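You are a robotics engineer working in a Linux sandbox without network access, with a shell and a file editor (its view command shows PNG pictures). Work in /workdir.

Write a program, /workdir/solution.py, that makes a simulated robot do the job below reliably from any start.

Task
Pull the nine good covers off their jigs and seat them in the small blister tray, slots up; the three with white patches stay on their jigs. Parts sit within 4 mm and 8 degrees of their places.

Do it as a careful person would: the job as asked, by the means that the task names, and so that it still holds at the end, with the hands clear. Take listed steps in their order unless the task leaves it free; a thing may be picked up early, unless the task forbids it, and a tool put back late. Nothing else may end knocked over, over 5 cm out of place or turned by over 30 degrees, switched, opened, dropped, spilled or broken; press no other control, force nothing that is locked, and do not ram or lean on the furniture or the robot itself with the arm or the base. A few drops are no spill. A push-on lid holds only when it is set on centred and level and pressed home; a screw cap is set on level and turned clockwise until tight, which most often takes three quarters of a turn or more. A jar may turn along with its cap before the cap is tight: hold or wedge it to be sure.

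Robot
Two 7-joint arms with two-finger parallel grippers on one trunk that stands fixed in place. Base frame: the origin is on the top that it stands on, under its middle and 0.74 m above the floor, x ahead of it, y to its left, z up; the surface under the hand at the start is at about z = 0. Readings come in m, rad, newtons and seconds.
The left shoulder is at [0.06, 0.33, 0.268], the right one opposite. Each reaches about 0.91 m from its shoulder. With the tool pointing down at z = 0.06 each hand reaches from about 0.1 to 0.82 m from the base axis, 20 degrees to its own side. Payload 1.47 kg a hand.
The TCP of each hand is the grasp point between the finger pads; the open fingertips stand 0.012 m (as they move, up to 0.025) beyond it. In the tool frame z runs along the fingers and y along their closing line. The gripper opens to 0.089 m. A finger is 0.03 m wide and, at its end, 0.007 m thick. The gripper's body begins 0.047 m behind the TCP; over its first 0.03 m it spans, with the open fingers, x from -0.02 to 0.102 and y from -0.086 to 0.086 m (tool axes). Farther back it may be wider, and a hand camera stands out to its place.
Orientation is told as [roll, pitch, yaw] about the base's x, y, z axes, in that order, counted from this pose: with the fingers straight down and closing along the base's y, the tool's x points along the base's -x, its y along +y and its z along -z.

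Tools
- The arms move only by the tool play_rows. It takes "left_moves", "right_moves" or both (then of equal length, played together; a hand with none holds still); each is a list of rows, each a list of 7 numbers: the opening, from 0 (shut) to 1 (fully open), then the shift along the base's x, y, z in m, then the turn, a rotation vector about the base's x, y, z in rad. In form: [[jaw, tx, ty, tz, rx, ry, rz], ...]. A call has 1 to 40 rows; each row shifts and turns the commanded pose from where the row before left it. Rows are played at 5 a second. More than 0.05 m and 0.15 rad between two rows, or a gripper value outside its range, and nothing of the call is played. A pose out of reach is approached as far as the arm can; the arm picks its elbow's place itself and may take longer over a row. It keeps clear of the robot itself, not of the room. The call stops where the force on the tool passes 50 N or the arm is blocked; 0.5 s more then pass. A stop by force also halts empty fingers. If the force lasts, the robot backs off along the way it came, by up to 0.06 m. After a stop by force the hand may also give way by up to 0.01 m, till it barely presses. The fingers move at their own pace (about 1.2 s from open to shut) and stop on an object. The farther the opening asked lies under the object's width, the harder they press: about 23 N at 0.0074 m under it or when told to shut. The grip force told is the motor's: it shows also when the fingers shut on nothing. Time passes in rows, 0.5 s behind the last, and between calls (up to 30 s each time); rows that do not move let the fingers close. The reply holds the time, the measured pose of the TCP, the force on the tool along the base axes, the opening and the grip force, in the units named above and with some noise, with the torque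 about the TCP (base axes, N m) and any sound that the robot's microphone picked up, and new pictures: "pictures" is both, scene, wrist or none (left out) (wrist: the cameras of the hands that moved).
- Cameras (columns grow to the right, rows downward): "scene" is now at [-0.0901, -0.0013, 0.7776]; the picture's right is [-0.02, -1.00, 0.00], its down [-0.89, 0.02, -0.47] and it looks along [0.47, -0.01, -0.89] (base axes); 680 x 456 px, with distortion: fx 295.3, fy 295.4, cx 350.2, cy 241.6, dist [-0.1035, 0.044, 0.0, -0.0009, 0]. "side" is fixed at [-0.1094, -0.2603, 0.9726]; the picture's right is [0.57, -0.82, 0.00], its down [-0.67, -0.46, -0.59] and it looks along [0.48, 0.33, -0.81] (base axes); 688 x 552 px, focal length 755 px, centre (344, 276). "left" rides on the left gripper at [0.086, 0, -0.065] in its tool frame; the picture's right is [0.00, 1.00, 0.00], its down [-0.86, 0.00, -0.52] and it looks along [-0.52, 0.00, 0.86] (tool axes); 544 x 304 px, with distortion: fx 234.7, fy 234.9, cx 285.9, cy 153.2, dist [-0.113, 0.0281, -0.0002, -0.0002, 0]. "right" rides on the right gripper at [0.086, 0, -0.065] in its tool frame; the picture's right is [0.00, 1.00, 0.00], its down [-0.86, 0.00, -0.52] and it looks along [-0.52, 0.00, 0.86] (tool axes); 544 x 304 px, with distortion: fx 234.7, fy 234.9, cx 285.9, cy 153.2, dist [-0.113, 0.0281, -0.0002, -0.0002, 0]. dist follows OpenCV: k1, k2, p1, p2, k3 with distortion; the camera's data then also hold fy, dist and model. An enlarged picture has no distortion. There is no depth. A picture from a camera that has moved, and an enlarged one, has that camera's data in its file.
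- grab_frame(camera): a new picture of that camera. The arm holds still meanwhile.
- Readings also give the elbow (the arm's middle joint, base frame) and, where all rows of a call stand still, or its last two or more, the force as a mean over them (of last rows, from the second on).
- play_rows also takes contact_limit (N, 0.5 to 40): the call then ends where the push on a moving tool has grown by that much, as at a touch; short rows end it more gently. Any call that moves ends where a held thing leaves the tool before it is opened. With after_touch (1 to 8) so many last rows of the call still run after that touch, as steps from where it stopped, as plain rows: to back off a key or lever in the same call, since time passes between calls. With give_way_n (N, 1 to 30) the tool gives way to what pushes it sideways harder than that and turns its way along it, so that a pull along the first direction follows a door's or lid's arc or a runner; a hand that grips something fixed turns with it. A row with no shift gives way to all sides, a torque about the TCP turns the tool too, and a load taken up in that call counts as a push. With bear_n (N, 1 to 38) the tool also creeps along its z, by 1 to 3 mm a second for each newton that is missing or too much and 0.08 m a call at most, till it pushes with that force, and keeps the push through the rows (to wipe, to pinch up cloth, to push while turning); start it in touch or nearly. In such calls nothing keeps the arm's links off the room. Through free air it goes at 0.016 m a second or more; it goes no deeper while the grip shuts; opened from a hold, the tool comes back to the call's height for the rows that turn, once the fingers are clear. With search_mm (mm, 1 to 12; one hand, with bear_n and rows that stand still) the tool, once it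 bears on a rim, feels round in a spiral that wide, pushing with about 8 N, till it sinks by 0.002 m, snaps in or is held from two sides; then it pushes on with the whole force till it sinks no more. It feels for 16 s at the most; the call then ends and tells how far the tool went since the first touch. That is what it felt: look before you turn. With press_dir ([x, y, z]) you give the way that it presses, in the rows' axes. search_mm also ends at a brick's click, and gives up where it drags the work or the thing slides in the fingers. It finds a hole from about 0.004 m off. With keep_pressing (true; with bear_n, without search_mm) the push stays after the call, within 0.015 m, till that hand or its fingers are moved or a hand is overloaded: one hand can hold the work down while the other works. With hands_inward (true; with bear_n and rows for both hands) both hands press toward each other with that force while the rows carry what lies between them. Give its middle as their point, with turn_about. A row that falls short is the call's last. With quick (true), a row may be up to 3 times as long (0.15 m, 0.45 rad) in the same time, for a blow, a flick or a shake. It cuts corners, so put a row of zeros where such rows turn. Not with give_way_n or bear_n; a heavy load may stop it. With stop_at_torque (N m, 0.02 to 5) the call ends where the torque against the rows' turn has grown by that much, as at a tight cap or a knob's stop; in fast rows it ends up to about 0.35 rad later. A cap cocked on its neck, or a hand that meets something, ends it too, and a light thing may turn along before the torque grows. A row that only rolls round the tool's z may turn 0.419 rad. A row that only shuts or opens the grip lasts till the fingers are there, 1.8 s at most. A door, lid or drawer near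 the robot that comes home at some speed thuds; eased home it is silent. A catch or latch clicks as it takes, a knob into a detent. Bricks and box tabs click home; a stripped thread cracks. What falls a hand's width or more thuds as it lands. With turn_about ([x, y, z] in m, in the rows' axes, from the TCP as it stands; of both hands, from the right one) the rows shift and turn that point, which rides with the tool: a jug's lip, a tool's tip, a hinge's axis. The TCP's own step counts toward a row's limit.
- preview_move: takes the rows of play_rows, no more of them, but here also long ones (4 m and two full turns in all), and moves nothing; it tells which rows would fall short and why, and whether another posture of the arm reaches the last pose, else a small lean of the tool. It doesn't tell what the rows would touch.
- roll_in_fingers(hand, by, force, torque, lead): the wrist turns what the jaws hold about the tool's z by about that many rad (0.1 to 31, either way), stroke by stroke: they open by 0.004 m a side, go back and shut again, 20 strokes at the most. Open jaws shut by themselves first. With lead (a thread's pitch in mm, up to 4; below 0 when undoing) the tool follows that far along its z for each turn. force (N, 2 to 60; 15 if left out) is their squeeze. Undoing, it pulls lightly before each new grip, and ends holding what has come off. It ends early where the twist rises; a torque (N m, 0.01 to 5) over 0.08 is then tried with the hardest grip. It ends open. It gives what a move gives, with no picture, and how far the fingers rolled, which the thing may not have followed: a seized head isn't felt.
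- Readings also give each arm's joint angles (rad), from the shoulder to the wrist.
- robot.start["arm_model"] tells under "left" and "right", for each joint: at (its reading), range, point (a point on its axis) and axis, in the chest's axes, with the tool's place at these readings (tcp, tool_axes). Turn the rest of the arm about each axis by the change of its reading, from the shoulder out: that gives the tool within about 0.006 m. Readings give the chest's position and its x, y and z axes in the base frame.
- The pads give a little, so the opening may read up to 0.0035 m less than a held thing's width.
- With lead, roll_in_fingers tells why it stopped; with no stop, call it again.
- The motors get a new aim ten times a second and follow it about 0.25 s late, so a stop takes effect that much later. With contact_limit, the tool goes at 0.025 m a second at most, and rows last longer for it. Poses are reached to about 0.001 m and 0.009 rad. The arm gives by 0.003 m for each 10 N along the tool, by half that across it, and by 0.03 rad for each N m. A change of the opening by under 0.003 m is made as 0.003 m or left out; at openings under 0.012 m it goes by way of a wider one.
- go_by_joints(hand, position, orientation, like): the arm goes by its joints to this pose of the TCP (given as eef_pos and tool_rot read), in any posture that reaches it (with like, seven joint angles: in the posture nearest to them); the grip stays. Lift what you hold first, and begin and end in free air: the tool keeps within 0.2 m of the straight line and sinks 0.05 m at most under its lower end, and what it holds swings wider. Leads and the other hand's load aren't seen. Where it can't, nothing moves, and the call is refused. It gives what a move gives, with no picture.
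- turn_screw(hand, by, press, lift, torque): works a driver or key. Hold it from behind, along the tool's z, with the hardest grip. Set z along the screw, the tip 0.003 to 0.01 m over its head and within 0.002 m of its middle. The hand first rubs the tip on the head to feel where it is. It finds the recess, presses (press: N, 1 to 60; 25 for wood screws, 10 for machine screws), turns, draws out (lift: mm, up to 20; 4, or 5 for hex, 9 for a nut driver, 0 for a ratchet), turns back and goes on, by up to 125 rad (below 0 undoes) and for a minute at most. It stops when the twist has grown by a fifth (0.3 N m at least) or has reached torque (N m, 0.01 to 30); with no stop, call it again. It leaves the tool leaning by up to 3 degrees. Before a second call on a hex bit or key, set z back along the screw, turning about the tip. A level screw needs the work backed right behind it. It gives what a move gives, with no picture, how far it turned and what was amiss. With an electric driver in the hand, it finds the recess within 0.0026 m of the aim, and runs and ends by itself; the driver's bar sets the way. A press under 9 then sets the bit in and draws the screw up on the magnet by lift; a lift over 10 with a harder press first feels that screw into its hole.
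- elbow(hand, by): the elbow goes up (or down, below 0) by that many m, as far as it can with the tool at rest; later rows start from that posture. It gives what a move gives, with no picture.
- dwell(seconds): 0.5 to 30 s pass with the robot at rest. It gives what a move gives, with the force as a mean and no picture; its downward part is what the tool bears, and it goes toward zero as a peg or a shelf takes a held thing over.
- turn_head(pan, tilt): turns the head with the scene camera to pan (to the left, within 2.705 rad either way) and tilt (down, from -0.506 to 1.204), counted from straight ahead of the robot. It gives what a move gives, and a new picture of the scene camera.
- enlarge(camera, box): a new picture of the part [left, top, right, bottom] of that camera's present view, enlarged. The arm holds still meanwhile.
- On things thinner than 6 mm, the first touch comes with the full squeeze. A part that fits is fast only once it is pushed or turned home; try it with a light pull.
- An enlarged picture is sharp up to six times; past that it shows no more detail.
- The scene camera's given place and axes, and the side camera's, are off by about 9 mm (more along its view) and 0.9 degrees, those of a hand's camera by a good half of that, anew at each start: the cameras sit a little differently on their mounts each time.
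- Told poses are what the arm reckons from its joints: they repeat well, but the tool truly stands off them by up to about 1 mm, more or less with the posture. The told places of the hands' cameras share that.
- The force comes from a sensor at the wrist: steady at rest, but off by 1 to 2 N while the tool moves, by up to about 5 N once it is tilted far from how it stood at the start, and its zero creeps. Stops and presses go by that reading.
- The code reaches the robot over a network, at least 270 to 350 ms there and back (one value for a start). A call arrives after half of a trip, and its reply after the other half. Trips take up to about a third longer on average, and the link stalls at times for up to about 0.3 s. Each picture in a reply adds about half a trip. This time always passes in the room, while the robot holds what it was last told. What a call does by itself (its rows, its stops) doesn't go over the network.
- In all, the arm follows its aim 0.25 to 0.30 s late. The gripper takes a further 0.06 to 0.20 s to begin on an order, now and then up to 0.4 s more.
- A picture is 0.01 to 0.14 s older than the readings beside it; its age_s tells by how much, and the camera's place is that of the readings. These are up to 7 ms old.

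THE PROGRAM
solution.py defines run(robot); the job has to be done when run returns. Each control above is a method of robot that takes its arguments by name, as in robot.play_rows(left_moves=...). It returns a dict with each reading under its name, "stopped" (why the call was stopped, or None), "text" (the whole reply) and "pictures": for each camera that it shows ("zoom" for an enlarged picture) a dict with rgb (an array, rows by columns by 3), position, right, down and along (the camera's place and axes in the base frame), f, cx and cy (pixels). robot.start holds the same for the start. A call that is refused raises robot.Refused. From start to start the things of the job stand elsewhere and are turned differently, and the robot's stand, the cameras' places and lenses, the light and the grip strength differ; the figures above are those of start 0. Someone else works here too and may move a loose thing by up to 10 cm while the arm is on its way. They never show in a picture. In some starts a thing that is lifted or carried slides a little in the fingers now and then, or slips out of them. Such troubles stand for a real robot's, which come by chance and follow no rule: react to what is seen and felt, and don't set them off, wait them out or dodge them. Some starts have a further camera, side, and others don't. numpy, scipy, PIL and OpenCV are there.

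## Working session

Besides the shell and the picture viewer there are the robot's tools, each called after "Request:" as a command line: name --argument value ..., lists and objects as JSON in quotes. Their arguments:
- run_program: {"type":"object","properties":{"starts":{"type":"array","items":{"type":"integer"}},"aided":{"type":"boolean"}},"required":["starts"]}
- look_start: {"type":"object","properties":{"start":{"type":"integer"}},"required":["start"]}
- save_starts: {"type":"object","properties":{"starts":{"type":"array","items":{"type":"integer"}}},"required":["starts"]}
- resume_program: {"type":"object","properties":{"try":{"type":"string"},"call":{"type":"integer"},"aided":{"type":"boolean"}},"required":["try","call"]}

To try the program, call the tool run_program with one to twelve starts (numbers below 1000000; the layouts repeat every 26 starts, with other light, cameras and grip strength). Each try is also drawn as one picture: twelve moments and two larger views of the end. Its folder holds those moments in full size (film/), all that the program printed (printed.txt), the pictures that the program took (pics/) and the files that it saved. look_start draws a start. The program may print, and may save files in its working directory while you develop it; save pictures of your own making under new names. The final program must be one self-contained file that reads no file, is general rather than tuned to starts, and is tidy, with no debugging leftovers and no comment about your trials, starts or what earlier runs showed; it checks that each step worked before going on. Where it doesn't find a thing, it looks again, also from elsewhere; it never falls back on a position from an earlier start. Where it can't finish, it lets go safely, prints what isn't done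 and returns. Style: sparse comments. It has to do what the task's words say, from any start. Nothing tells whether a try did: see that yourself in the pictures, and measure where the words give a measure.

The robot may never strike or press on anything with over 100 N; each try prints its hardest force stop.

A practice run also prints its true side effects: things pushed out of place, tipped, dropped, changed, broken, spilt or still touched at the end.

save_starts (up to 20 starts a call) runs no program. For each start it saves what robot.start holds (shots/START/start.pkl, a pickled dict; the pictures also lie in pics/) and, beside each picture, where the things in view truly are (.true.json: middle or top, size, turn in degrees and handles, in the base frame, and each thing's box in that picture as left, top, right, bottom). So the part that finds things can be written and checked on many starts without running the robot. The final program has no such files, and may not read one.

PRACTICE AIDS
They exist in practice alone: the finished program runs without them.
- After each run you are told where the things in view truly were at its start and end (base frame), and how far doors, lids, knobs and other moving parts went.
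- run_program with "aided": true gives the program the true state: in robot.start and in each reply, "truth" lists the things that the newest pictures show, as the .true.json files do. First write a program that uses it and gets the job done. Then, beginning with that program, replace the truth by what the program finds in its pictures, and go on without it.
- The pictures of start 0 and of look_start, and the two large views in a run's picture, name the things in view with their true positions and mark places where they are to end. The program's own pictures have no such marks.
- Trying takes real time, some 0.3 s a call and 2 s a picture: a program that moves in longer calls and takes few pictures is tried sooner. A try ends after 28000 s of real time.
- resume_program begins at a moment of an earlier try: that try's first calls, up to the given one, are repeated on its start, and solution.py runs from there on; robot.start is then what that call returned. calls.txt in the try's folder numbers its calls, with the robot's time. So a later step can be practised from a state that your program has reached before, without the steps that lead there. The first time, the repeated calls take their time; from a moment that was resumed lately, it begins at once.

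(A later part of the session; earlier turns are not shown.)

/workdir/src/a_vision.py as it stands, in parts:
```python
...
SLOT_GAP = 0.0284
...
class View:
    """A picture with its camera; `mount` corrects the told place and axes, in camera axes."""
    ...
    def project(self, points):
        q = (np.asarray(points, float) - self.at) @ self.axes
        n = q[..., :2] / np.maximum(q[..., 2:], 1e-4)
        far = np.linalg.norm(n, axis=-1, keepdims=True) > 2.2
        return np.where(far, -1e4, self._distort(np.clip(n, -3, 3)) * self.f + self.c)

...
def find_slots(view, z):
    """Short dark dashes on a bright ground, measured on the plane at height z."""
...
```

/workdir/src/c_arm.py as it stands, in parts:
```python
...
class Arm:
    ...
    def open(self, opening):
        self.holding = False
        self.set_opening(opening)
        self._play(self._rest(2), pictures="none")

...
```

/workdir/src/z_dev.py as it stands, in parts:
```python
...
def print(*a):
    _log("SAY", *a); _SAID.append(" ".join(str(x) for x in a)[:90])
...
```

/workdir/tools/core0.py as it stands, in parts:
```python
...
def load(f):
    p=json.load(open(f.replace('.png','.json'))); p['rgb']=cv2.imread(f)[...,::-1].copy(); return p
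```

```bash
cd /workdir && cat src/z_dev.py src/y_trace.py tools/x_shape.py tools/core0.py tools/mont.py; ls runs runs/008_start0 runs/008_start0/pics | head -80
```

```text
import sys as _sys, io as _io, pickle as _pickle, traceback as _tb, functools as _ft
_LOG = []
_T = [0.0]
def _log(*a):
    _LOG.append("%7.1f " % _T[0] + " ".join(str(x) for x in a))
def _fmt(x):
    if isinstance(x, np.ndarray): return np.array2string(x, precision=4, suppress_small=True, max_line_width=300).replace("\n", "")
    if isinstance(x, (float, np.floating)): return "%.4f" % x
    if isinstance(x, (tuple, list)): return "(" + ", ".join(_fmt(y) for y in x[:12]) + ")"
    if isinstance(x, dict): return "{" + ", ".join(f"{k}={_fmt(v)}" for k, v in x.items()) + "}"
    if isinstance(x, (int, bool, str, type(None), np.integer, np.bool_)): return str(x)
    return type(x).__name__
class _Proxy:
    def __init__(s, r): s._r = r; s.start = r.start; s.Refused = r.Refused; s.n = 0; s.seen = {}
    def __getattr__(s, name):
        f = getattr(s._r, name)
        def g(**kw):
            try: o = f(**kw)
            except s._r.Refused as e:
                _log("  REFUSED", name, e); raise
            s.n += 1
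            _T[0] = o.get("t", _T[0])
            h = "left" if "left_moves" in kw else "right"
            if name == "play_rows":
                snd = [l for l in o["text"].split("\n") if "sound" in l.lower() or "heard" in l.lower()]
                _log("  #%d" % s.n, h[0], len(kw[h + "_moves"]), o[h + "_eef_pos"], o[h + "_tool_rot"], "F", o[h + "_force"], "op", o[h + "_opening"], "PIC" if o.get("pictures") else "", ("STOP " + o["stopped"]) if o["stopped"] else "", *snd)
            elif name == "preview_move":
                if "fall short" in o["text"]: _log("  #%d" % s.n, "preview", o["text"][:170])
            else: _log("  #%d" % s.n, name, _fmt(kw))
            for t in o.get("truth") or []:
                if o.get("pictures") and ("tray" in t["name"] or ("cover" in t["name"] and t["centre"][2] != 0.124)):
                    key = (t["name"], tuple(t["centre"]), t["yaw"], t["tilt"])
                    if key not in s.seen:
                        s.seen[key] = 1; _log("      TRUE", t["name"], t["centre"], t["yaw"], "tilt", t["tilt"], t["foot_top_z"])
            return o
        return g
def _trace(owner, name):
    f = getattr(owner, name) if isinstance(owner, type) else owner[name]
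    @_ft.wraps(f)
    def g(*a, **k):
        args = ", ".join(_fmt(x) for x in a[isinstance(owner, type):])
        try: r = f(*a, **k)
        except Exception as e:
            _log(name, "RAISED", type(e).__name__, e); raise
        _log(name + "(" + args + ") ->", _fmt(r)); return r
    if isinstance(owner, type): setattr(owner, name, g)
    else: owner[name] = g
for _n in _TRACE_F: _trace(globals(), _n)
for _n in _TRACE_J: _trace(Job, _n)
_run = run
_print = print
_SAID = []
def print(*a):
    _log("SAY", *a); _SAID.append(" ".join(str(x) for x in a)[:90])
def run(robot):
    try: _run(_Proxy(robot))
    except Exception:
        _log(_tb.format_exc()); _SAID.append(_tb.format_exc()[-500:])
    open("log.txt", "w").write("\n".join(_LOG) + "\n")
    _print(" | ".join(_SAID)[-600:])

_TRACE_F = ["fit_tray", "search_tray"]
_TRACE_J = ["pick", "measure_held", "choose_pocket", "slide_tray", "seat_cover", "back_near", "calibrate"]

def _work(self):
    import pickle
    self.survey(); self.locate_tray(); arm = self.arm
    data = dict(mount=arm.mount, up=[], held=[], drop=[])
    self.pull_cover()
    spot = np.array([0.27, -0.14])
    self.travel(hand_pose(spot, 0.07, 1.57), look=True)
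    data["held"].append((arm.picture, arm.pose.copy(), arm.rot.as_quat()))
    r = self.robot.enlarge(camera="left", box=[156, 130, 416, 304])
    data["held"].append((r["pictures"]["zoom"], arm.pose.copy(), arm.rot.as_quat(), r.get("truth")))
    arm.move(hand_pose(spot, 0.03, 1.57), step=0.002, touch=3)
    arm.open(0.04); arm.move(raised(arm.pose, 0.1)); arm.set_opening(0.089)
    for yaw, pitch, d in ((1.57, 0.54, 0.16), (1.57, 0.0, 0.17), (1.57, -0.45, 0.17), (0.8, -0.3, 0.17), (0.0, 0.1, 0.17), (0.0, 0.54, 0.17), (3.14, -0.2, 0.17), (2.4, 0.1, 0.17), (3.9, 0.0, 0.17)):
        pose = looking_at(np.r_[spot, 0.016], yaw, pitch, d)
        if self.room.off_jigs(pose[:2], yaw) > 0.005 and self.travel(pose):
            arm.move(pose)
            r = self.robot.enlarge(camera="left", box=[161, 83, 411, 223])
            data["up"].append((r["pictures"]["zoom"], r.get("truth")))
    for i, (xy, z) in enumerate((((0.25, 0.23), 0.2), ((0.19, 0.05), 0.2), ((0.42, 0.0), 0.2), ((0.3, 0.08), 0.2), ((0.17, 0.02), 0.1), ((0.33, -0.1), 0.2))):
        self.pull_cover()
        self.travel(hand_pose(xy, z, 1.2 + 0.3 * i, 0.1 * (i % 3)))
        arm.open(0.05)
    self.travel(self.hub(0.33, -0.1))
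    self.robot.enlarge(camera="scene", box=[220, 165, 440, 335])
    pickle.dump(data, open("data.pkl", "wb"))
Job.work = _work
import numpy as np, cv2, json, pickle
from scipy.spatial.transform import Rotation as Rot
class V:
    def __init__(s,p):
        s.rgb=p['rgb']; s.pos=np.array(p['position'],float)
        s.R=Rot.from_matrix(np.array([p['right'],p['down'],p['along']]).T).as_matrix()
        s.K=np.array([[p['f'],0,p['cx']],[0,p.get('fy',p['f']),p['cy']],[0,0,1.]]); s.d=np.array(p.get('dist',[0]*5),float)
    def proj(s,P):
        Q=(np.asarray(P,float).reshape(-1,3)-s.pos)@s.R
        x,y=Q[:,0]/Q[:,2],Q[:,1]/Q[:,2]; r=x*x+y*y; k1,k2,p1,p2,k3=s.d
        g=1+r*(k1+r*(k2+r*k3))
        return np.c_[s.K[0,0]*(x*g+2*p1*x*y+p2*(r+2*x*x))+s.K[0,2],s.K[1,1]*(y*g+p1*(r+2*y*y)+2*p2*x*y)+s.K[1,2]]
    def plane(s,uv,z):
        n=cv2.undistortPointsIter(np.asarray(uv,float).reshape(-1,1,2),s.K,s.d,None,None,(3,30,1e-9)).reshape(-1,2)
        D=np.c_[n,np.ones(len(n))]@s.R.T
        return s.pos+D*((z-s.pos[2])/D[:,2])[:,None]
    def top(s,x0,x1,y0,y1,z,res):
        X,Y=np.meshgrid(np.arange(x1,x0,-res),np.arange(y1,y0,-res),indexing='ij')
        P=np.c_[X.ravel(),Y.ravel(),np.full(X.size,z)]
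        uv=s.proj(P); Q=(P-s.pos)@s.R; uv[(Q[:,2]<0.01)|(np.hypot(Q[:,0],Q[:,1])>1.9*Q[:,2])]=-9
        uv=uv.astype(np.float32).reshape(*X.shape,2)
        return cv2.remap(s.rgb,uv[...,0],uv[...,1],cv2.INTER_LINEAR)
def load(f):
    p=json.load(open(f.replace('.png','.json'))); p['rgb']=cv2.imread(f)[...,::-1].copy(); return p
import sys,cv2,numpy as np
out,cols,sc=sys.argv[1],int(sys.argv[2]),float(sys.argv[3])
ims=[cv2.imread(f) for f in sys.argv[4:]]
ims=[cv2.resize(i,None,fx=sc,fy=sc,interpolation=cv2.INTER_CUBIC if sc>1 else cv2.INTER_AREA) for i in ims]
H=max(i.shape[0] for i in ims);W=max(i.shape[1] for i in ims)
rows=(len(ims)+cols-1)//cols
M=np.zeros((rows*H,cols*W,3),np.uint8)
for k,i in enumerate(ims):
    M[k//cols*H:k//cols*H+i.shape[0],k%cols*W:k%cols*W+i.shape[1]]=i
    cv2.putText(M,sys.argv[4+k].split('/')[-1],(k%cols*W+3,k//cols*H+12),0,0.4,(0,255,255),1)
cv2.imwrite(out,M)
runs:
003_start0
004_start0
005_start21
005_start25
006_start0
006_start1
006_start13
006_start9
007_start0
008_start0

runs/008_start0:
calls.txt
data.pkl
film
film.png
log.txt
pics
printed.txt
solution.py

runs/008_start0/pics:
000_left.json
000_left.png
000_right.json
000_right.png
000_scene.json
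000_scene.png
000_side.json
000_side.png
001_zoom.json
001_zoom.png
002_zoom.json
002_zoom.png
007_left.json
007_left.png
009_left.json
009_left.png
012_left.json
012_left.png
015_left.json
015_left.png
017_left.json
017_left.png
020_left.json
020_left.png
023_left.json
023_left.png
030_left.json
030_left.png
032_zoom.json
032_zoom.png
041_zoom.json
041_zoom.png
046_zoom.json
046_zoom.png
051_zoom.json
051_zoom.png
056_zoom.json
056_zoom.png
061_zoom.json
061_zoom.png
067_zoom.json
067_zoom.png
069_left.json
069_left.png
081_left.json
081_left.png
092_left.json
092_left.png
106_left.json
106_left.png
116_left.json
116_left.png
127_left.json
127_left.png
141_zoom.json
141_zoom.png
```

```bash
cd /workdir && P=runs/008_start0/pics; python3 tools/mont.py pics/m_shape.png 3 1 $P/030_left.png $P/032_zoom.png $P/041_zoom.png $P/046_zoom.png $P/051_zoom.png $P/056_zoom.png $P/061_zoom.png $P/067_zoom.png $P/141_zoom.png; python3 -c "
import pickle
d=pickle.load(open('runs/008_start0/data.pkl','rb'))
print(d['mount'])
for p,t in d['up']:
    print([x for x in t if 'cover' in x['name'] and x['centre'][2]<0.1])
print(d['held'][1][1], [x for x in d['held'][1][3] if 'cover' in x['name'] and x['centre'][2]<0.1])
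"
```

```text
[ 0.00445842 -0.00385867  0.01020816 -0.00032655  0.00894562 -0.00741762]
[{'name': 'good cover', 'centre': [0.299, -0.207, 0.016], 'size': [0.072, 0.025, 0.031], 'yaw': -95.0, 'tilt': 0, 'foot_top_z': [0.0, 0.031]}]
[{'name': 'good cover', 'centre': [0.299, -0.207, 0.016], 'size': [0.072, 0.025, 0.031], 'yaw': -95.0, 'tilt': 0, 'foot_top_z': [0.0, 0.031]}]
[{'name': 'good cover', 'centre': [0.299, -0.207, 0.016], 'size': [0.072, 0.025, 0.031], 'yaw': -95.0, 'tilt': 0, 'foot_top_z': [0.0, 0.031]}]
[{'name': 'good cover', 'centre': [0.299, -0.207, 0.016], 'size': [0.072, 0.025, 0.031], 'yaw': -95.0, 'tilt': 0, 'foot_top_z': [0.0, 0.031]}]
[{'name': 'good cover', 'centre': [0.299, -0.207, 0.016], 'size': [0.072, 0.025, 0.031], 'yaw': -95.0, 'tilt': 0, 'foot_top_z': [0.0, 0.031]}]
[{'name': 'good cover', 'centre': [0.299, -0.207, 0.016], 'size': [0.072, 0.025, 0.031], 'yaw': -95.0, 'tilt': 0, 'foot_top_z': [0.0, 0.031]}]
[ 0.2702 -0.1397  0.0702  1.569   0.    ] [{'name': 'good cover', 'centre': [0.27, -0.14, 0.046], 'size': [0.072, 0.025, 0.031], 'yaw': -90.0, 'tilt': 0, 'foot_top_z': [0.031, 0.062]}]
```

View /workdir/pics/m_shape.png

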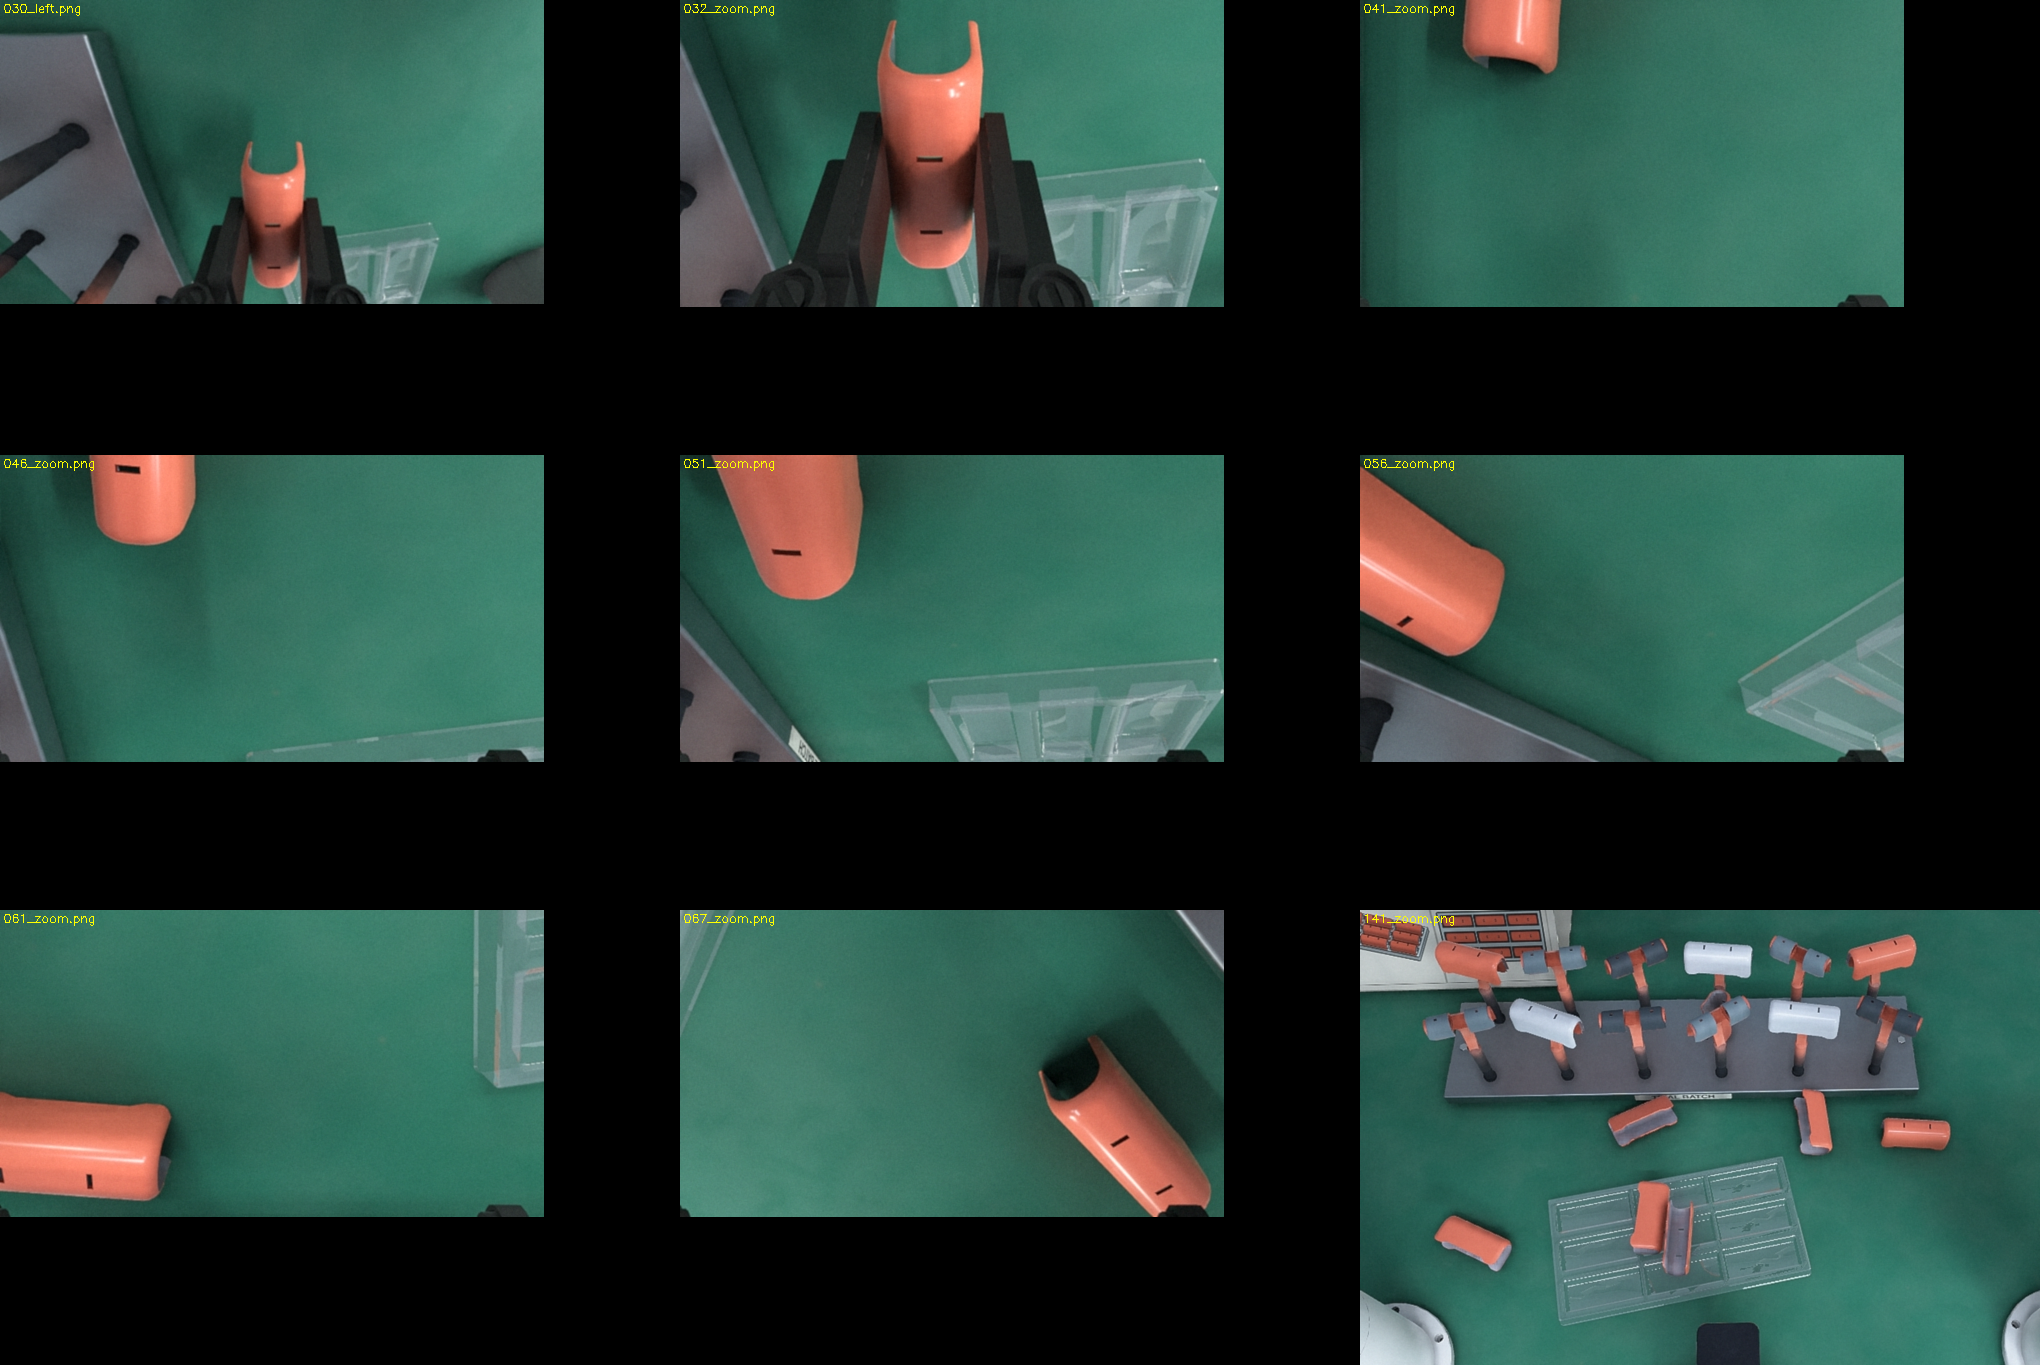

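```bash
cd /workdir && sed -n '/#29/,/#44/p' runs/008_start0/log.txt | cut -c1-220; cat runs/008_start0/printed.txt | head -20; cat runs/008_start0/calls.txt | sed -n 28,45p | cut -c1-200
```

```text
0 of 9 covers are seated
28 51.1 s play_rows
29 51.5 s preview_move
30 54.9 s play_rows
31 56.1 s play_rows
32 56.5 s enlarge
33 57.1 s preview_move
34 60.7 s play_rows
35 62.0 s play_rows
36 62.3 s enlarge
37 63.0 s preview_move
38 66.3 s play_rows
39 67.4 s play_rows
40 67.8 s enlarge
41 68.4 s preview_move
42 72.3 s play_rows
43 73.5 s play_rows
44 73.9 s enlarge
45 74.6 s preview_move
```

```bash
cd /workdir && cut -c1-200 runs/008_start0/log.txt | sed -n 25,62p
```

```text
   49.8   #27 l 2 [0.2706, -0.1402, 0.0395] [0.002, -0.002, 1.571] F [-0.2, -0.2, 0.4] op 0.0396  
   51.1   #28 l 2 [0.2701, -0.1394, 0.1002] [-0.007, 0.0, 1.571] F [0.3, -0.2, -0.1] op 0.0396  
   54.9   #30 l 12 [0.2702, -0.1014, 0.0752] [0.005, 0.537, 1.569] F [0.0, -0.5, -0.7] op 0.0888  
   56.1   #31 l 1 [0.2696, -0.1002, 0.0765] [-0.003, 0.546, 1.566] F [-0.2, -0.8, -0.4] op 0.0888  
   56.1   #32 enlarge {camera=left, box=(161, 83, 411, 223)}
   56.1       TRUE good cover [0.299, -0.207, 0.016] -95.0 tilt 0 [0.0, 0.031]
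   60.7   #34 l 13 [0.2701, -0.1419, 0.0957] [0.002, -0.002, 1.573] F [0.4, 0.2, -0.2] op 0.0888  
   62.0   #35 l 1 [0.2698, -0.1415, 0.0972] [-0.007, 0.0, 1.573] F [0.1, -0.2, 0.1] op 0.0888  
   62.0   #36 enlarge {camera=left, box=(161, 83, 411, 223)}
   66.3   #38 l 12 [0.2701, -0.1774, 0.0883] [0.002, -0.45, 1.567] F [-0.5, 1.5, 0.7] op 0.0888  
   67.4   #39 l 1 [0.2693, -0.1759, 0.0871] [0.004, -0.45, 1.567] F [-0.3, 1.3, 0.4] op 0.0888  
   67.4   #40 enlarge {camera=left, box=(161, 83, 411, 223)}
   72.3   #42 l 15 [0.2526, -0.1589, 0.0918] [0.0, -0.302, 0.806] F [-0.4, -0.2, 0.0] op 0.0888  
   73.5   #43 l 1 [0.2522, -0.1588, 0.0933] [-0.002, -0.3, 0.796] F [-0.1, -0.1, 0.3] op 0.0888  
   73.5   #44 enlarge {camera=left, box=(161, 83, 411, 223)}
   78.7   #46 l 16 [0.2763, -0.1398, 0.0957] [0.0, 0.102, 0.002] F [0.2, 0.5, 0.1] op 0.0888  
   79.9   #47 l 1 [0.276, -0.14, 0.0961] [0.0, 0.101, 0.002] F [0.3, 0.4, -0.1] op 0.0888  
   79.9   #48 enlarge {camera=left, box=(161, 83, 411, 223)}
   89.4   #50 l 38 [0.2728, -0.1398, 0.1777] [0.0, 0.0, -2.383] F [0.1, -0.1, 0.0] op 0.0888  
   91.0   #51 l 3 [0.2726, -0.1396, 0.0965] [0.0, 0.0, -2.384] F [0.1, -0.4, 0.1] op 0.0888  
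   92.1   #52 l 1 [0.2714, -0.1396, 0.0967] [0.002, 0.0, -2.384] F [0.1, -0.3, 0.0] op 0.0888  
   92.1   #53 enlarge {camera=left, box=(161, 83, 411, 223)}
   98.3   #55 l 21 [0.38, 0.0069, 0.1911] [0.001, 0.0, 2.117] F [0.3, -0.1, 0.0] op 0.0447 PIC 
   98.3 back_near(View, [ 0.379   0.0055 -1.0279], 0.1393, 0.0150) -> {pose=[0.3788 0.0059 2.1122], pixels=[[275.4722 161.83  ] [275.7593 201.0883]], gap=0.0284, white=0.0000, lengths=[0.0053 0.0055]}
   99.6   #56 l 1 [0.3785, 0.0056, 0.1667] [0.0, 0.0, 2.108] F [0.2, -0.2, -0.1] op 0.0447  
  101.7   #57 l 5 [0.3789, 0.0063, 0.1461] [0.002, 0.0, 2.11] F [0.3, 0.0, -0.3] op 0.0447  
  103.6   #58 l 2 [0.3798, 0.0065, 0.1465] [-0.001, 0.0, 2.112] F [2.5, 2.0, -0.3] op 0.0249  
  103.6 pick([ 0.379   0.0055 -1.0279], 0.1393) -> True
  105.8   #59 l 6 [0.3786, 0.0056, 0.1804] [-0.001, 0.0, 2.11] F [0.4, 0.0, -0.1] op 0.0249   heard: pop
  109.1   #61 l 10 [0.25, 0.2303, 0.1999] [0.0, -0.002, 1.203] F [0.3, 0.0, -0.2] op 0.0243  
  111.1   #62 l 2 [0.2501, 0.2302, 0.1999] [0.0, 0.0, 1.203] F [0.4, 0.0, 0.0] op 0.0495   heard: thud
  114.7   #64 l 11 [0.4587, 0.0943, 0.1918] [0.001, -0.002, 2.024] F [0.1, 0.2, -0.4] op 0.0447 PIC 
  114.7       TRUE good cover [0.184, 0.262, 0.012] -116.0 tilt 90 [0.0, 0.025]
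  114.7 back_near(View, [ 0.4588  0.0938 -1.1166], 0.1393, 0.0150) -> {pose=[0.4591 0.0941 2.029 ], pixels=[[272.9341 161.6092] [273.9868 200.5409]], gap=0.0283, white=0.0000, lengths=[0.0054 0.0051]}
  116.2   #65 l 1 [0.4589, 0.0942, 0.1654] [0.002, -0.002, 2.033] F [0.3, 0.1, -0.5] op 0.0447  
  117.9   #66 l 4 [0.4592, 0.0942, 0.1465] [0.002, 0.0, 2.025] F [-0.1, -0.1, 0.0] op 0.0447  
  119.9   #67 l 2 [0.46, 0.0947, 0.1468] [-0.002, 0.0, 2.027] F [2.4, 0.9, -0.2] op 0.0243  
  119.9 pick([ 0.4588  0.0938 -1.1166], 0.1393) -> True
```

```bash
cd /workdir && python3 - <<'E'
import cv2,numpy as np
P='runs/008_start0/pics/'
def crop(f,x0,y0,x1,y1,s):
    im=cv2.imread(P+f)[y0:y1,x0:x1]; return cv2.resize(im,None,fx=s,fy=s,interpolation=cv2.INTER_CUBIC)
ims=[crop('032_zoom.png',170,10,330,280,3),crop('067_zoom.png',340,110,544,307,3),crop('061_zoom.png',0,170,230,307,3),crop('056_zoom.png',0,0,170,220,3),crop('041_zoom.png',80,0,220,90,4),crop('141_zoom.png',60,160,600,380,2)]
M=np.zeros((1300,1800,3),np.uint8)
for im,(x,y) in zip(ims,[(0,0),(490,0),(1105,0),(1110,420),(490,595),(0,860)]):
    h,w=im.shape[:2]; M[y:y+h,x:x+w]=im[:1300-y,:1800-x]
cv2.imwrite('pics/m_shape2.png',M)
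E
```

```text
(no output)
```

View /workdir/pics/m_shape2.png

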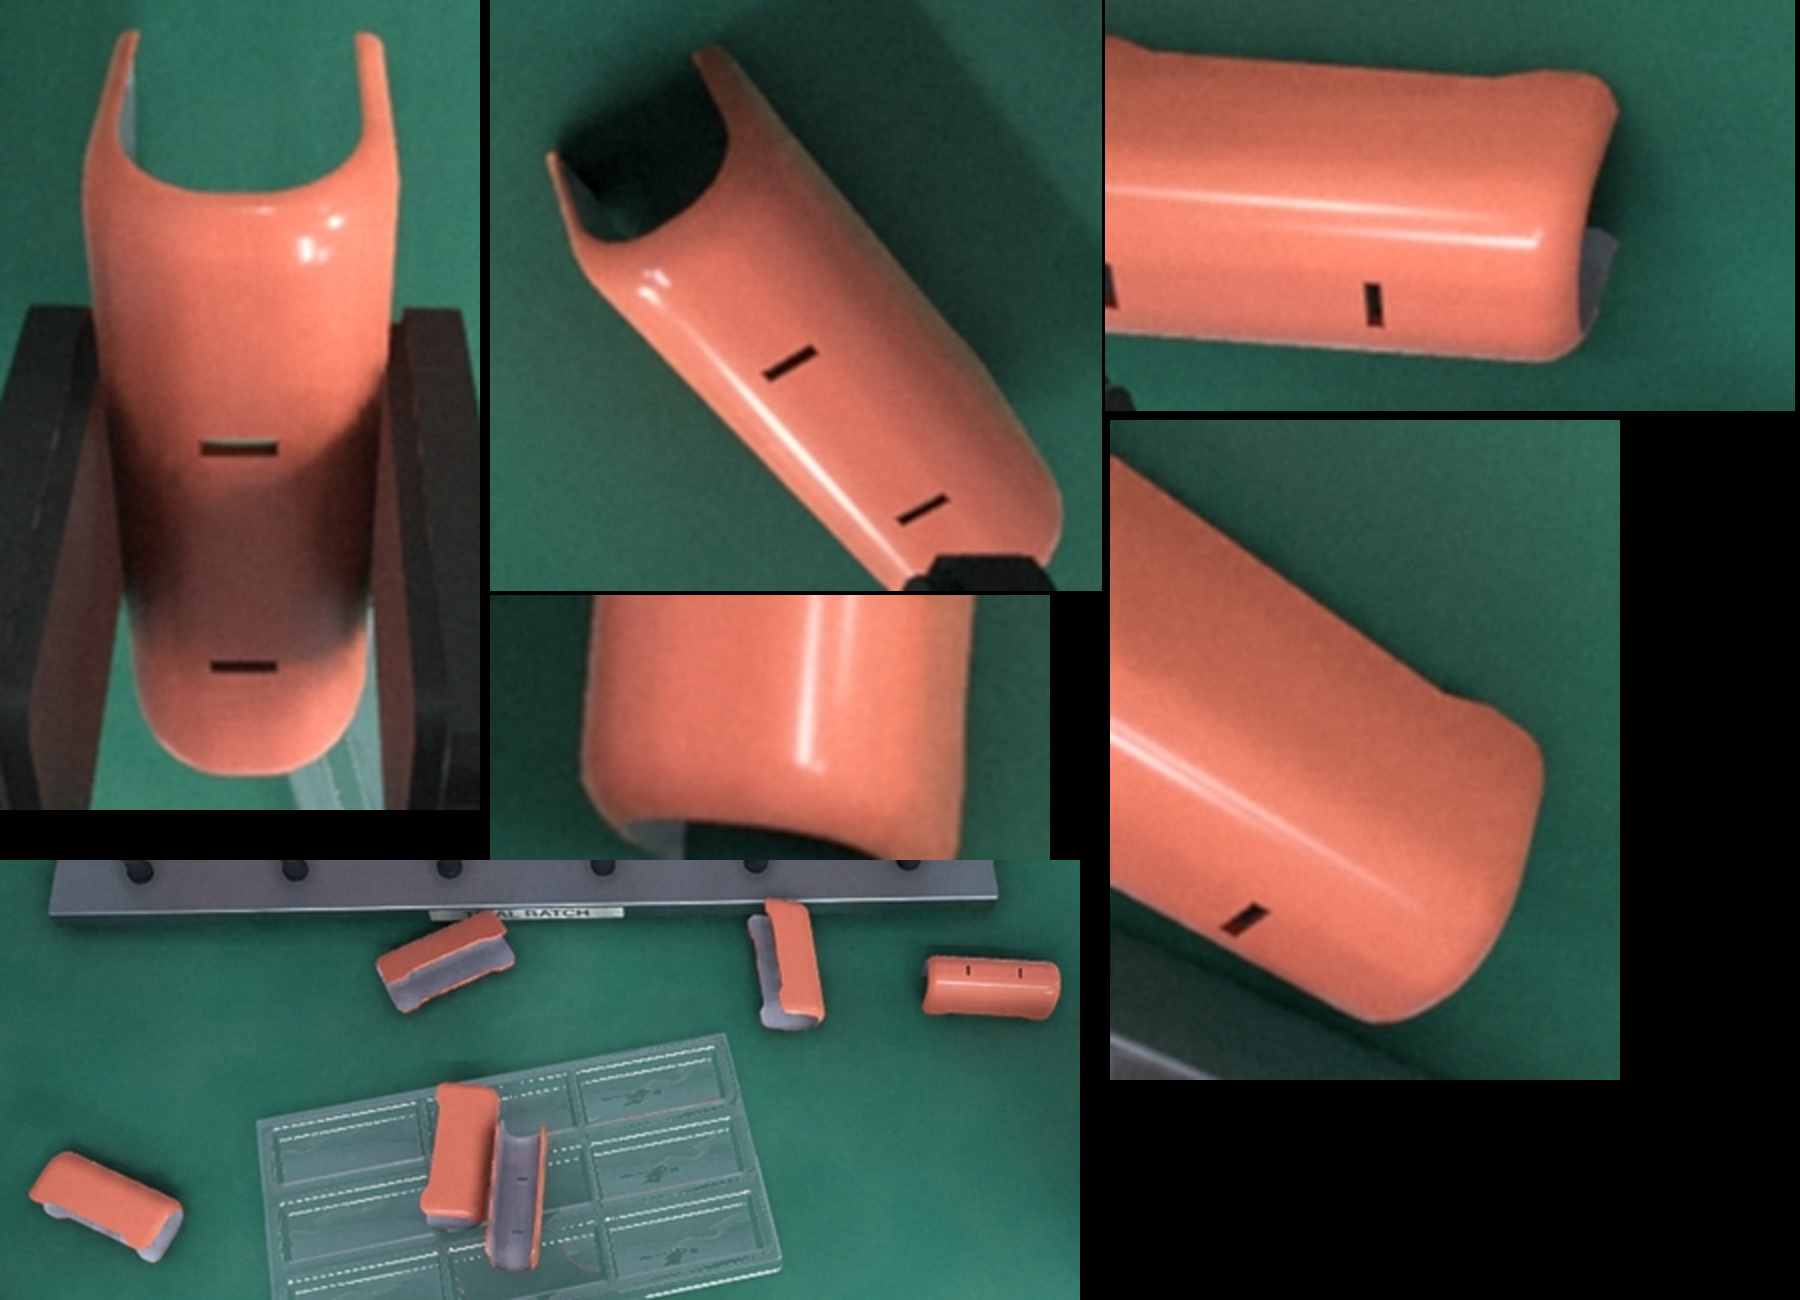

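```bash
cd /workdir && cat > tools/t_shape.py <<'E'
import sys,pickle,numpy as np,cv2
exec(open('src/a_vision.py').read())
d=pickle.load(open('runs/008_start0/data.pkl','rb'))
def hull(p):
    L,W,H,a,n,r,rx,rf,tp=p
    pts=[]
    t=np.linspace(0,np.pi/2,16)
    for phi in np.linspace(0,np.pi/2,7):
        x=L/2-rx*(1-np.sin(phi)); ins=r*(1-np.cos(phi))
        y=(W/2-ins)*np.cos(t)**(2/n); z=H-a+(a-ins)*np.abs(np.sin(t))**(2/n)
        pts+= [np.c_[np.full(len(t),x),y,z]]
        for psi in np.linspace(0,np.pi/2,7):
            pts+=[[[min(x,L/2-rf*(1-np.sin(psi))),W/2-ins-tp,rf*(1-np.cos(psi))]]]
    q=np.concatenate(pts)
    return np.concatenate([q*(sx,sy,1) for sx in(-1,1) for sy in(-1,1)])
ang=np.radians(np.arange(0,360,5)); N=np.c_[np.cos(ang),np.sin(ang)]
def support(v):
    o=v.rgb[...,0]-v.rgb[...,1]
    o=cv2.GaussianBlur(o,(0,0),0.6)
    U=4
    big=cv2.resize(o,None,fx=U,fy=U,interpolation=cv2.INTER_CUBIC)>25
    n,lab,st,_=cv2.connectedComponentsWithStats(big.astype(np.uint8))
    k=1+st[1:,4].argmax()
    c=max(cv2.findContours((lab==k).astype(np.uint8),0,1)[0],key=len)[:,0]
    c=(c+.5)/U-.5
    s=c@N.T; i=s.argmax(0); P=c[i]
    dark=cv2.erode(v.rgb.max(-1),np.ones((7,7)))[P[:,1].round().astype(int).clip(0,v.rgb.shape[0]-1),P[:,0].round().astype(int).clip(0,543)]<35
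    ok=(P.min(1)>3)&(P[:,0]<540)&(P[:,1]<v.rgb.shape[0]-4)
    return s.max(0)+.5/U,ok,P
views=[View(p,d['mount']) for p,_ in d['up']]
hv=View(d['held'][1][0],d['mount'])
S=[support(v) for v in views+[hv]]
def rig(x,P): return Rot.from_rotvec(x[3:]).apply(P)+x[:3]
slots=lambda H,g=SLOT_GAP:np.array([[-g/2,0,H],[g/2,0,H]])
sl=[[s['pixel'] for s in find_slots(v,0.031)] for v in views]+[[s['pixel'] for s in find_slots(hv,0.062)]]
print([len(s) for s in sl])
p0=np.array([.072,.0245,.031,.011,2.5,.002,.003,.004,0.0])
x0=np.r_[p0,.299,-.207,0,0,0,np.radians(-95),.27,-.14,.031,0,0,-np.pi/2,np.zeros(len(views)*3)]
def res(x,show=False):
    Hh=hull(x[:9]); out=[]
    for i,v in enumerate(views+[hv]):
        pose=x[9:15].copy() if i<len(views) else x[15:21]
        if i<len(views): pose[:3]+=x[21+3*i:24+3*i]
        h,ok,_=S[i]
        e=((v.project(rig(pose,Hh))@N.T).max(0)-h)*ok
        out.append(e)
        q=v.project(rig(pose,slots(x[2])))
        es=[min((q-s),key=np.linalg.norm) for s in sl[i]]
        out+= [3*np.ravel(es)]
        if show: print(i,ok.sum(),np.round(np.abs(e).max(),2),np.round(np.sqrt((e**2).sum()/ok.sum()),2),np.round(np.ravel(es),2))
    out+= [x[21:]/0.0003,x[11:14]/[.0005,.003,.003],(x[:3]-p0[:3])/[.0002,.0001,.0002]]
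    return np.concatenate(out)
r=least_squares(res,x0,x_scale=np.r_[[.001]*4,.3,[.001]*(len(x0)-5)],loss='soft_l1',f_scale=.5)
res(r.x,True); print(np.round(r.x[:9]*1000,2)); print(r.x[9:21].round(4)); print((r.x[21:]*1000).round(2))
ims=[]
for i,v in enumerate(views+[hv]):
    pose=r.x[9:15].copy() if i<len(views) else r.x[15:21]
    if i<len(views): pose[:3]+=r.x[21+3*i:24+3*i]
    im=cv2.resize(v.rgb[...,::-1].astype(np.uint8),None,fx=2,fy=2,interpolation=cv2.INTER_CUBIC)
    q=cv2.convexHull(((v.project(rig(pose,hull(r.x[:9])))+.5)*2-.5).astype(np.float32))
    cv2.polylines(im,[(q*16).astype(np.int32)],True,(255,255,0),1,cv2.LINE_AA,4)
    c=S[i][2][S[i][1]].mean(0)*2; x0_=int(np.clip(c[0]-250,0,im.shape[1]-500))
    ims.append(im[:600,x0_:x0_+500])
ims.append(ims[0]*0)
cv2.imwrite('pics/m_fit.png',np.vstack([np.hstack(ims[:4]),np.hstack(ims[4:8])]))
E
python3 tools/t_shape.py
```

```text
[0, 1, 3, 2, 1, 2, 5]
0 37 6.64 1.79 []
1 35 1.24 0.41 [-0.08  0.08]
2 33 2.03 1.03 [ 4.4000e-01  1.3000e-01 -3.9974e+02 -1.3757e+02 -2.2268e+02 -1.9964e+02]
3 35 0.8 0.35 [ 1.0400e+00  3.0000e-01 -3.5367e+02 -8.8020e+01]
4 36 5.04 1.1 [ 0.49 -0.52]
5 60 7.23 2.06 [-1.15  0.57 -0.43  0.02]
6 72 12.05 3.83 [ 6.5600e+00 -5.4400e+00 -1.7298e+02  2.3030e+01 -1.8960e+02  2.1420e+01
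 -2.1167e+02  4.7100e+00  1.4780e+01  1.0000e-02]
[7.15300e+01 2.44900e+01 3.06400e+01 1.51100e+01 3.12552e+03 5.08000e+00
 5.15000e+00 5.15000e+00 4.60000e-01]
[ 2.9790e-01 -2.0770e-01  1.0000e-04 -2.0600e-02  7.4000e-03 -1.6400e+00
  2.6670e-01 -1.4130e-01  3.2600e-02  4.9900e-02  1.0000e-03 -1.4914e+00]
[ 0.24 -0.13  0.14 -0.29 -0.11 -0.09  0.04  1.91 -0.8   0.06  0.33  0.53
  0.04  0.06  0.3  -0.61 -1.59 -0.18]/workdir/tools/t_shape.py:10: RuntimeWarning: divide by zero encountered in power
  y=(W/2-ins)*np.cos(t)**(2/n); z=H-a+(a-ins)*np.abs(np.sin(t))**(2/n)
<string>:92: RuntimeWarning: invalid value encountered in matmul
numpy/linalg/_linalg.py:2828: RuntimeWarning: overflow encountered in multiply
  s = (x.conj() * x).real
```

View /workdir/pics/m_fit.png

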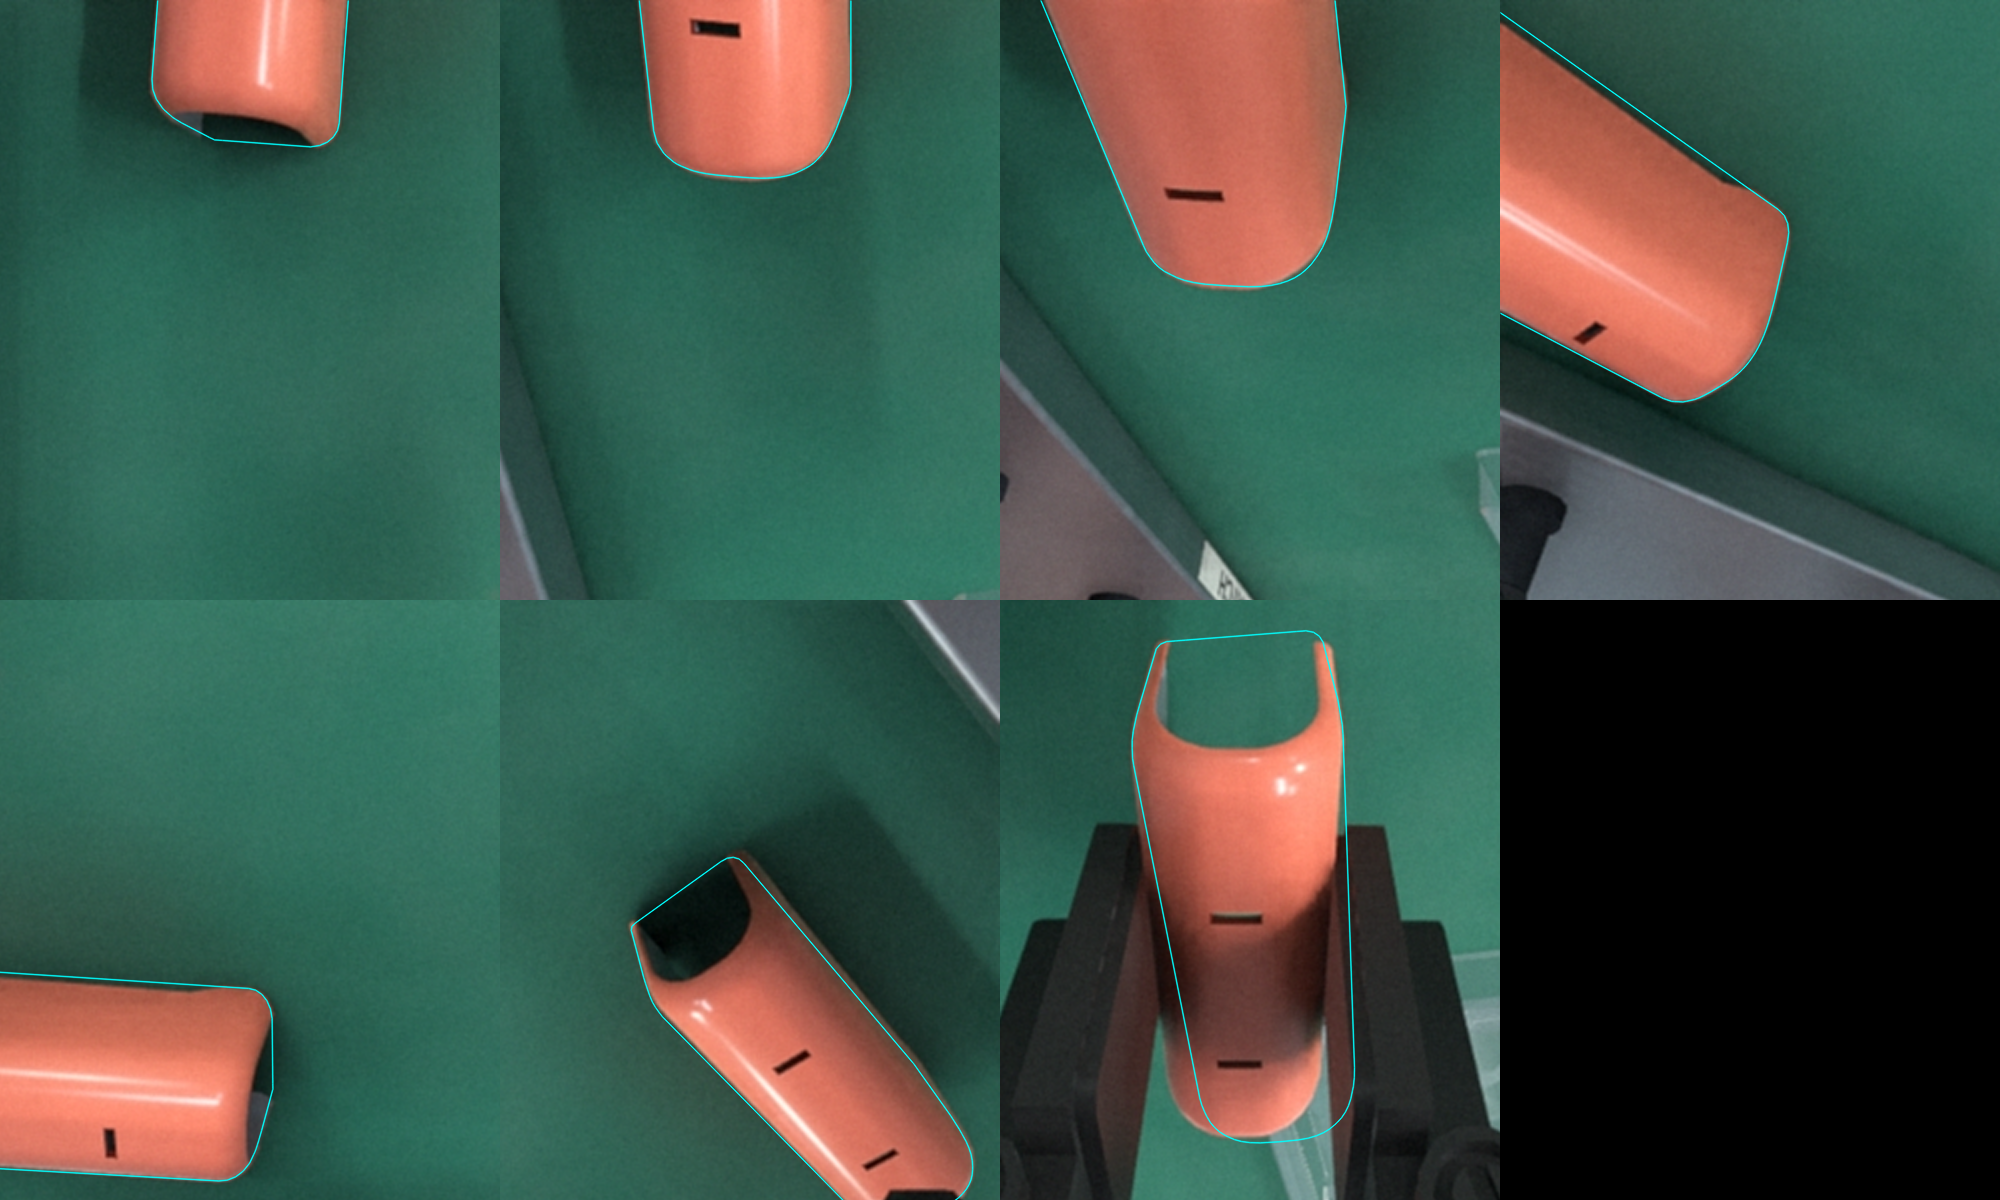

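```bash
cd /workdir && python3 - <<'E'
s=open('tools/t_shape.py').read()
s=s.replace("def res(x,show=False):","""for i,v in enumerate(views+[hv]):
    q=v.project(rig(x0[9:15] if i<6 else x0[15:21],slots(.031)))
    sl[i]=[s for s in sl[i] if np.linalg.norm(q-s,axis=1).min()<12]
S[0][1][(ang>np.radians(80))&(ang<np.radians(135))]=False
S[4][1][(ang<np.radians(35))|(ang>np.radians(350))]=False
def res(x,show=False):""")
s=s.replace("y=(W/2-ins)*np.cos(t)**(2/n)","y=(W/2-ins)*np.abs(np.cos(t))**(2/n)")
open('tools/t_shape.py','w').write(s)
E
python3 tools/t_shape.py
```

```text
[0, 1, 3, 2, 1, 2, 5]
0 27 3.25 0.68 []
1 35 0.64 0.32 [-0.16 -0.05]
2 33 1.51 0.84 [-0.26 -0.71]
3 35 1.07 0.35 [0.21 0.02]
4 28 0.49 0.2 [ 0.29 -0.36]
5 60 6.57 1.82 [-0.97  1.97 -0.07  0.42]
6 72 12.87 4.55 [0.15 0.03 4.18 2.24]
[7.19400e+01 2.45000e+01 3.06100e+01 1.47200e+01 2.96053e+03 5.34000e+00
 5.80000e+00 5.80000e+00 2.80000e-01]
[ 2.9800e-01 -2.0740e-01  2.0000e-04 -5.8000e-03  8.7000e-03 -1.6333e+00
  2.6750e-01 -1.4190e-01  3.3400e-02 -1.2800e-02  1.1100e-02 -1.5397e+00]
[ 0.56 -0.03  0.09 -0.05 -0.15 -0.13  0.01  0.74 -0.24 -0.03  0.03  0.64
  0.08  0.19  0.47 -0.56 -1.83 -0.1 ]/workdir/tools/t_shape.py:10: RuntimeWarning: divide by zero encountered in power
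  y=(W/2-ins)*np.abs(np.cos(t))**(2/n); z=H-a+(a-ins)*np.abs(np.sin(t))**(2/n)
<string>:92: RuntimeWarning: invalid value encountered in matmul
```

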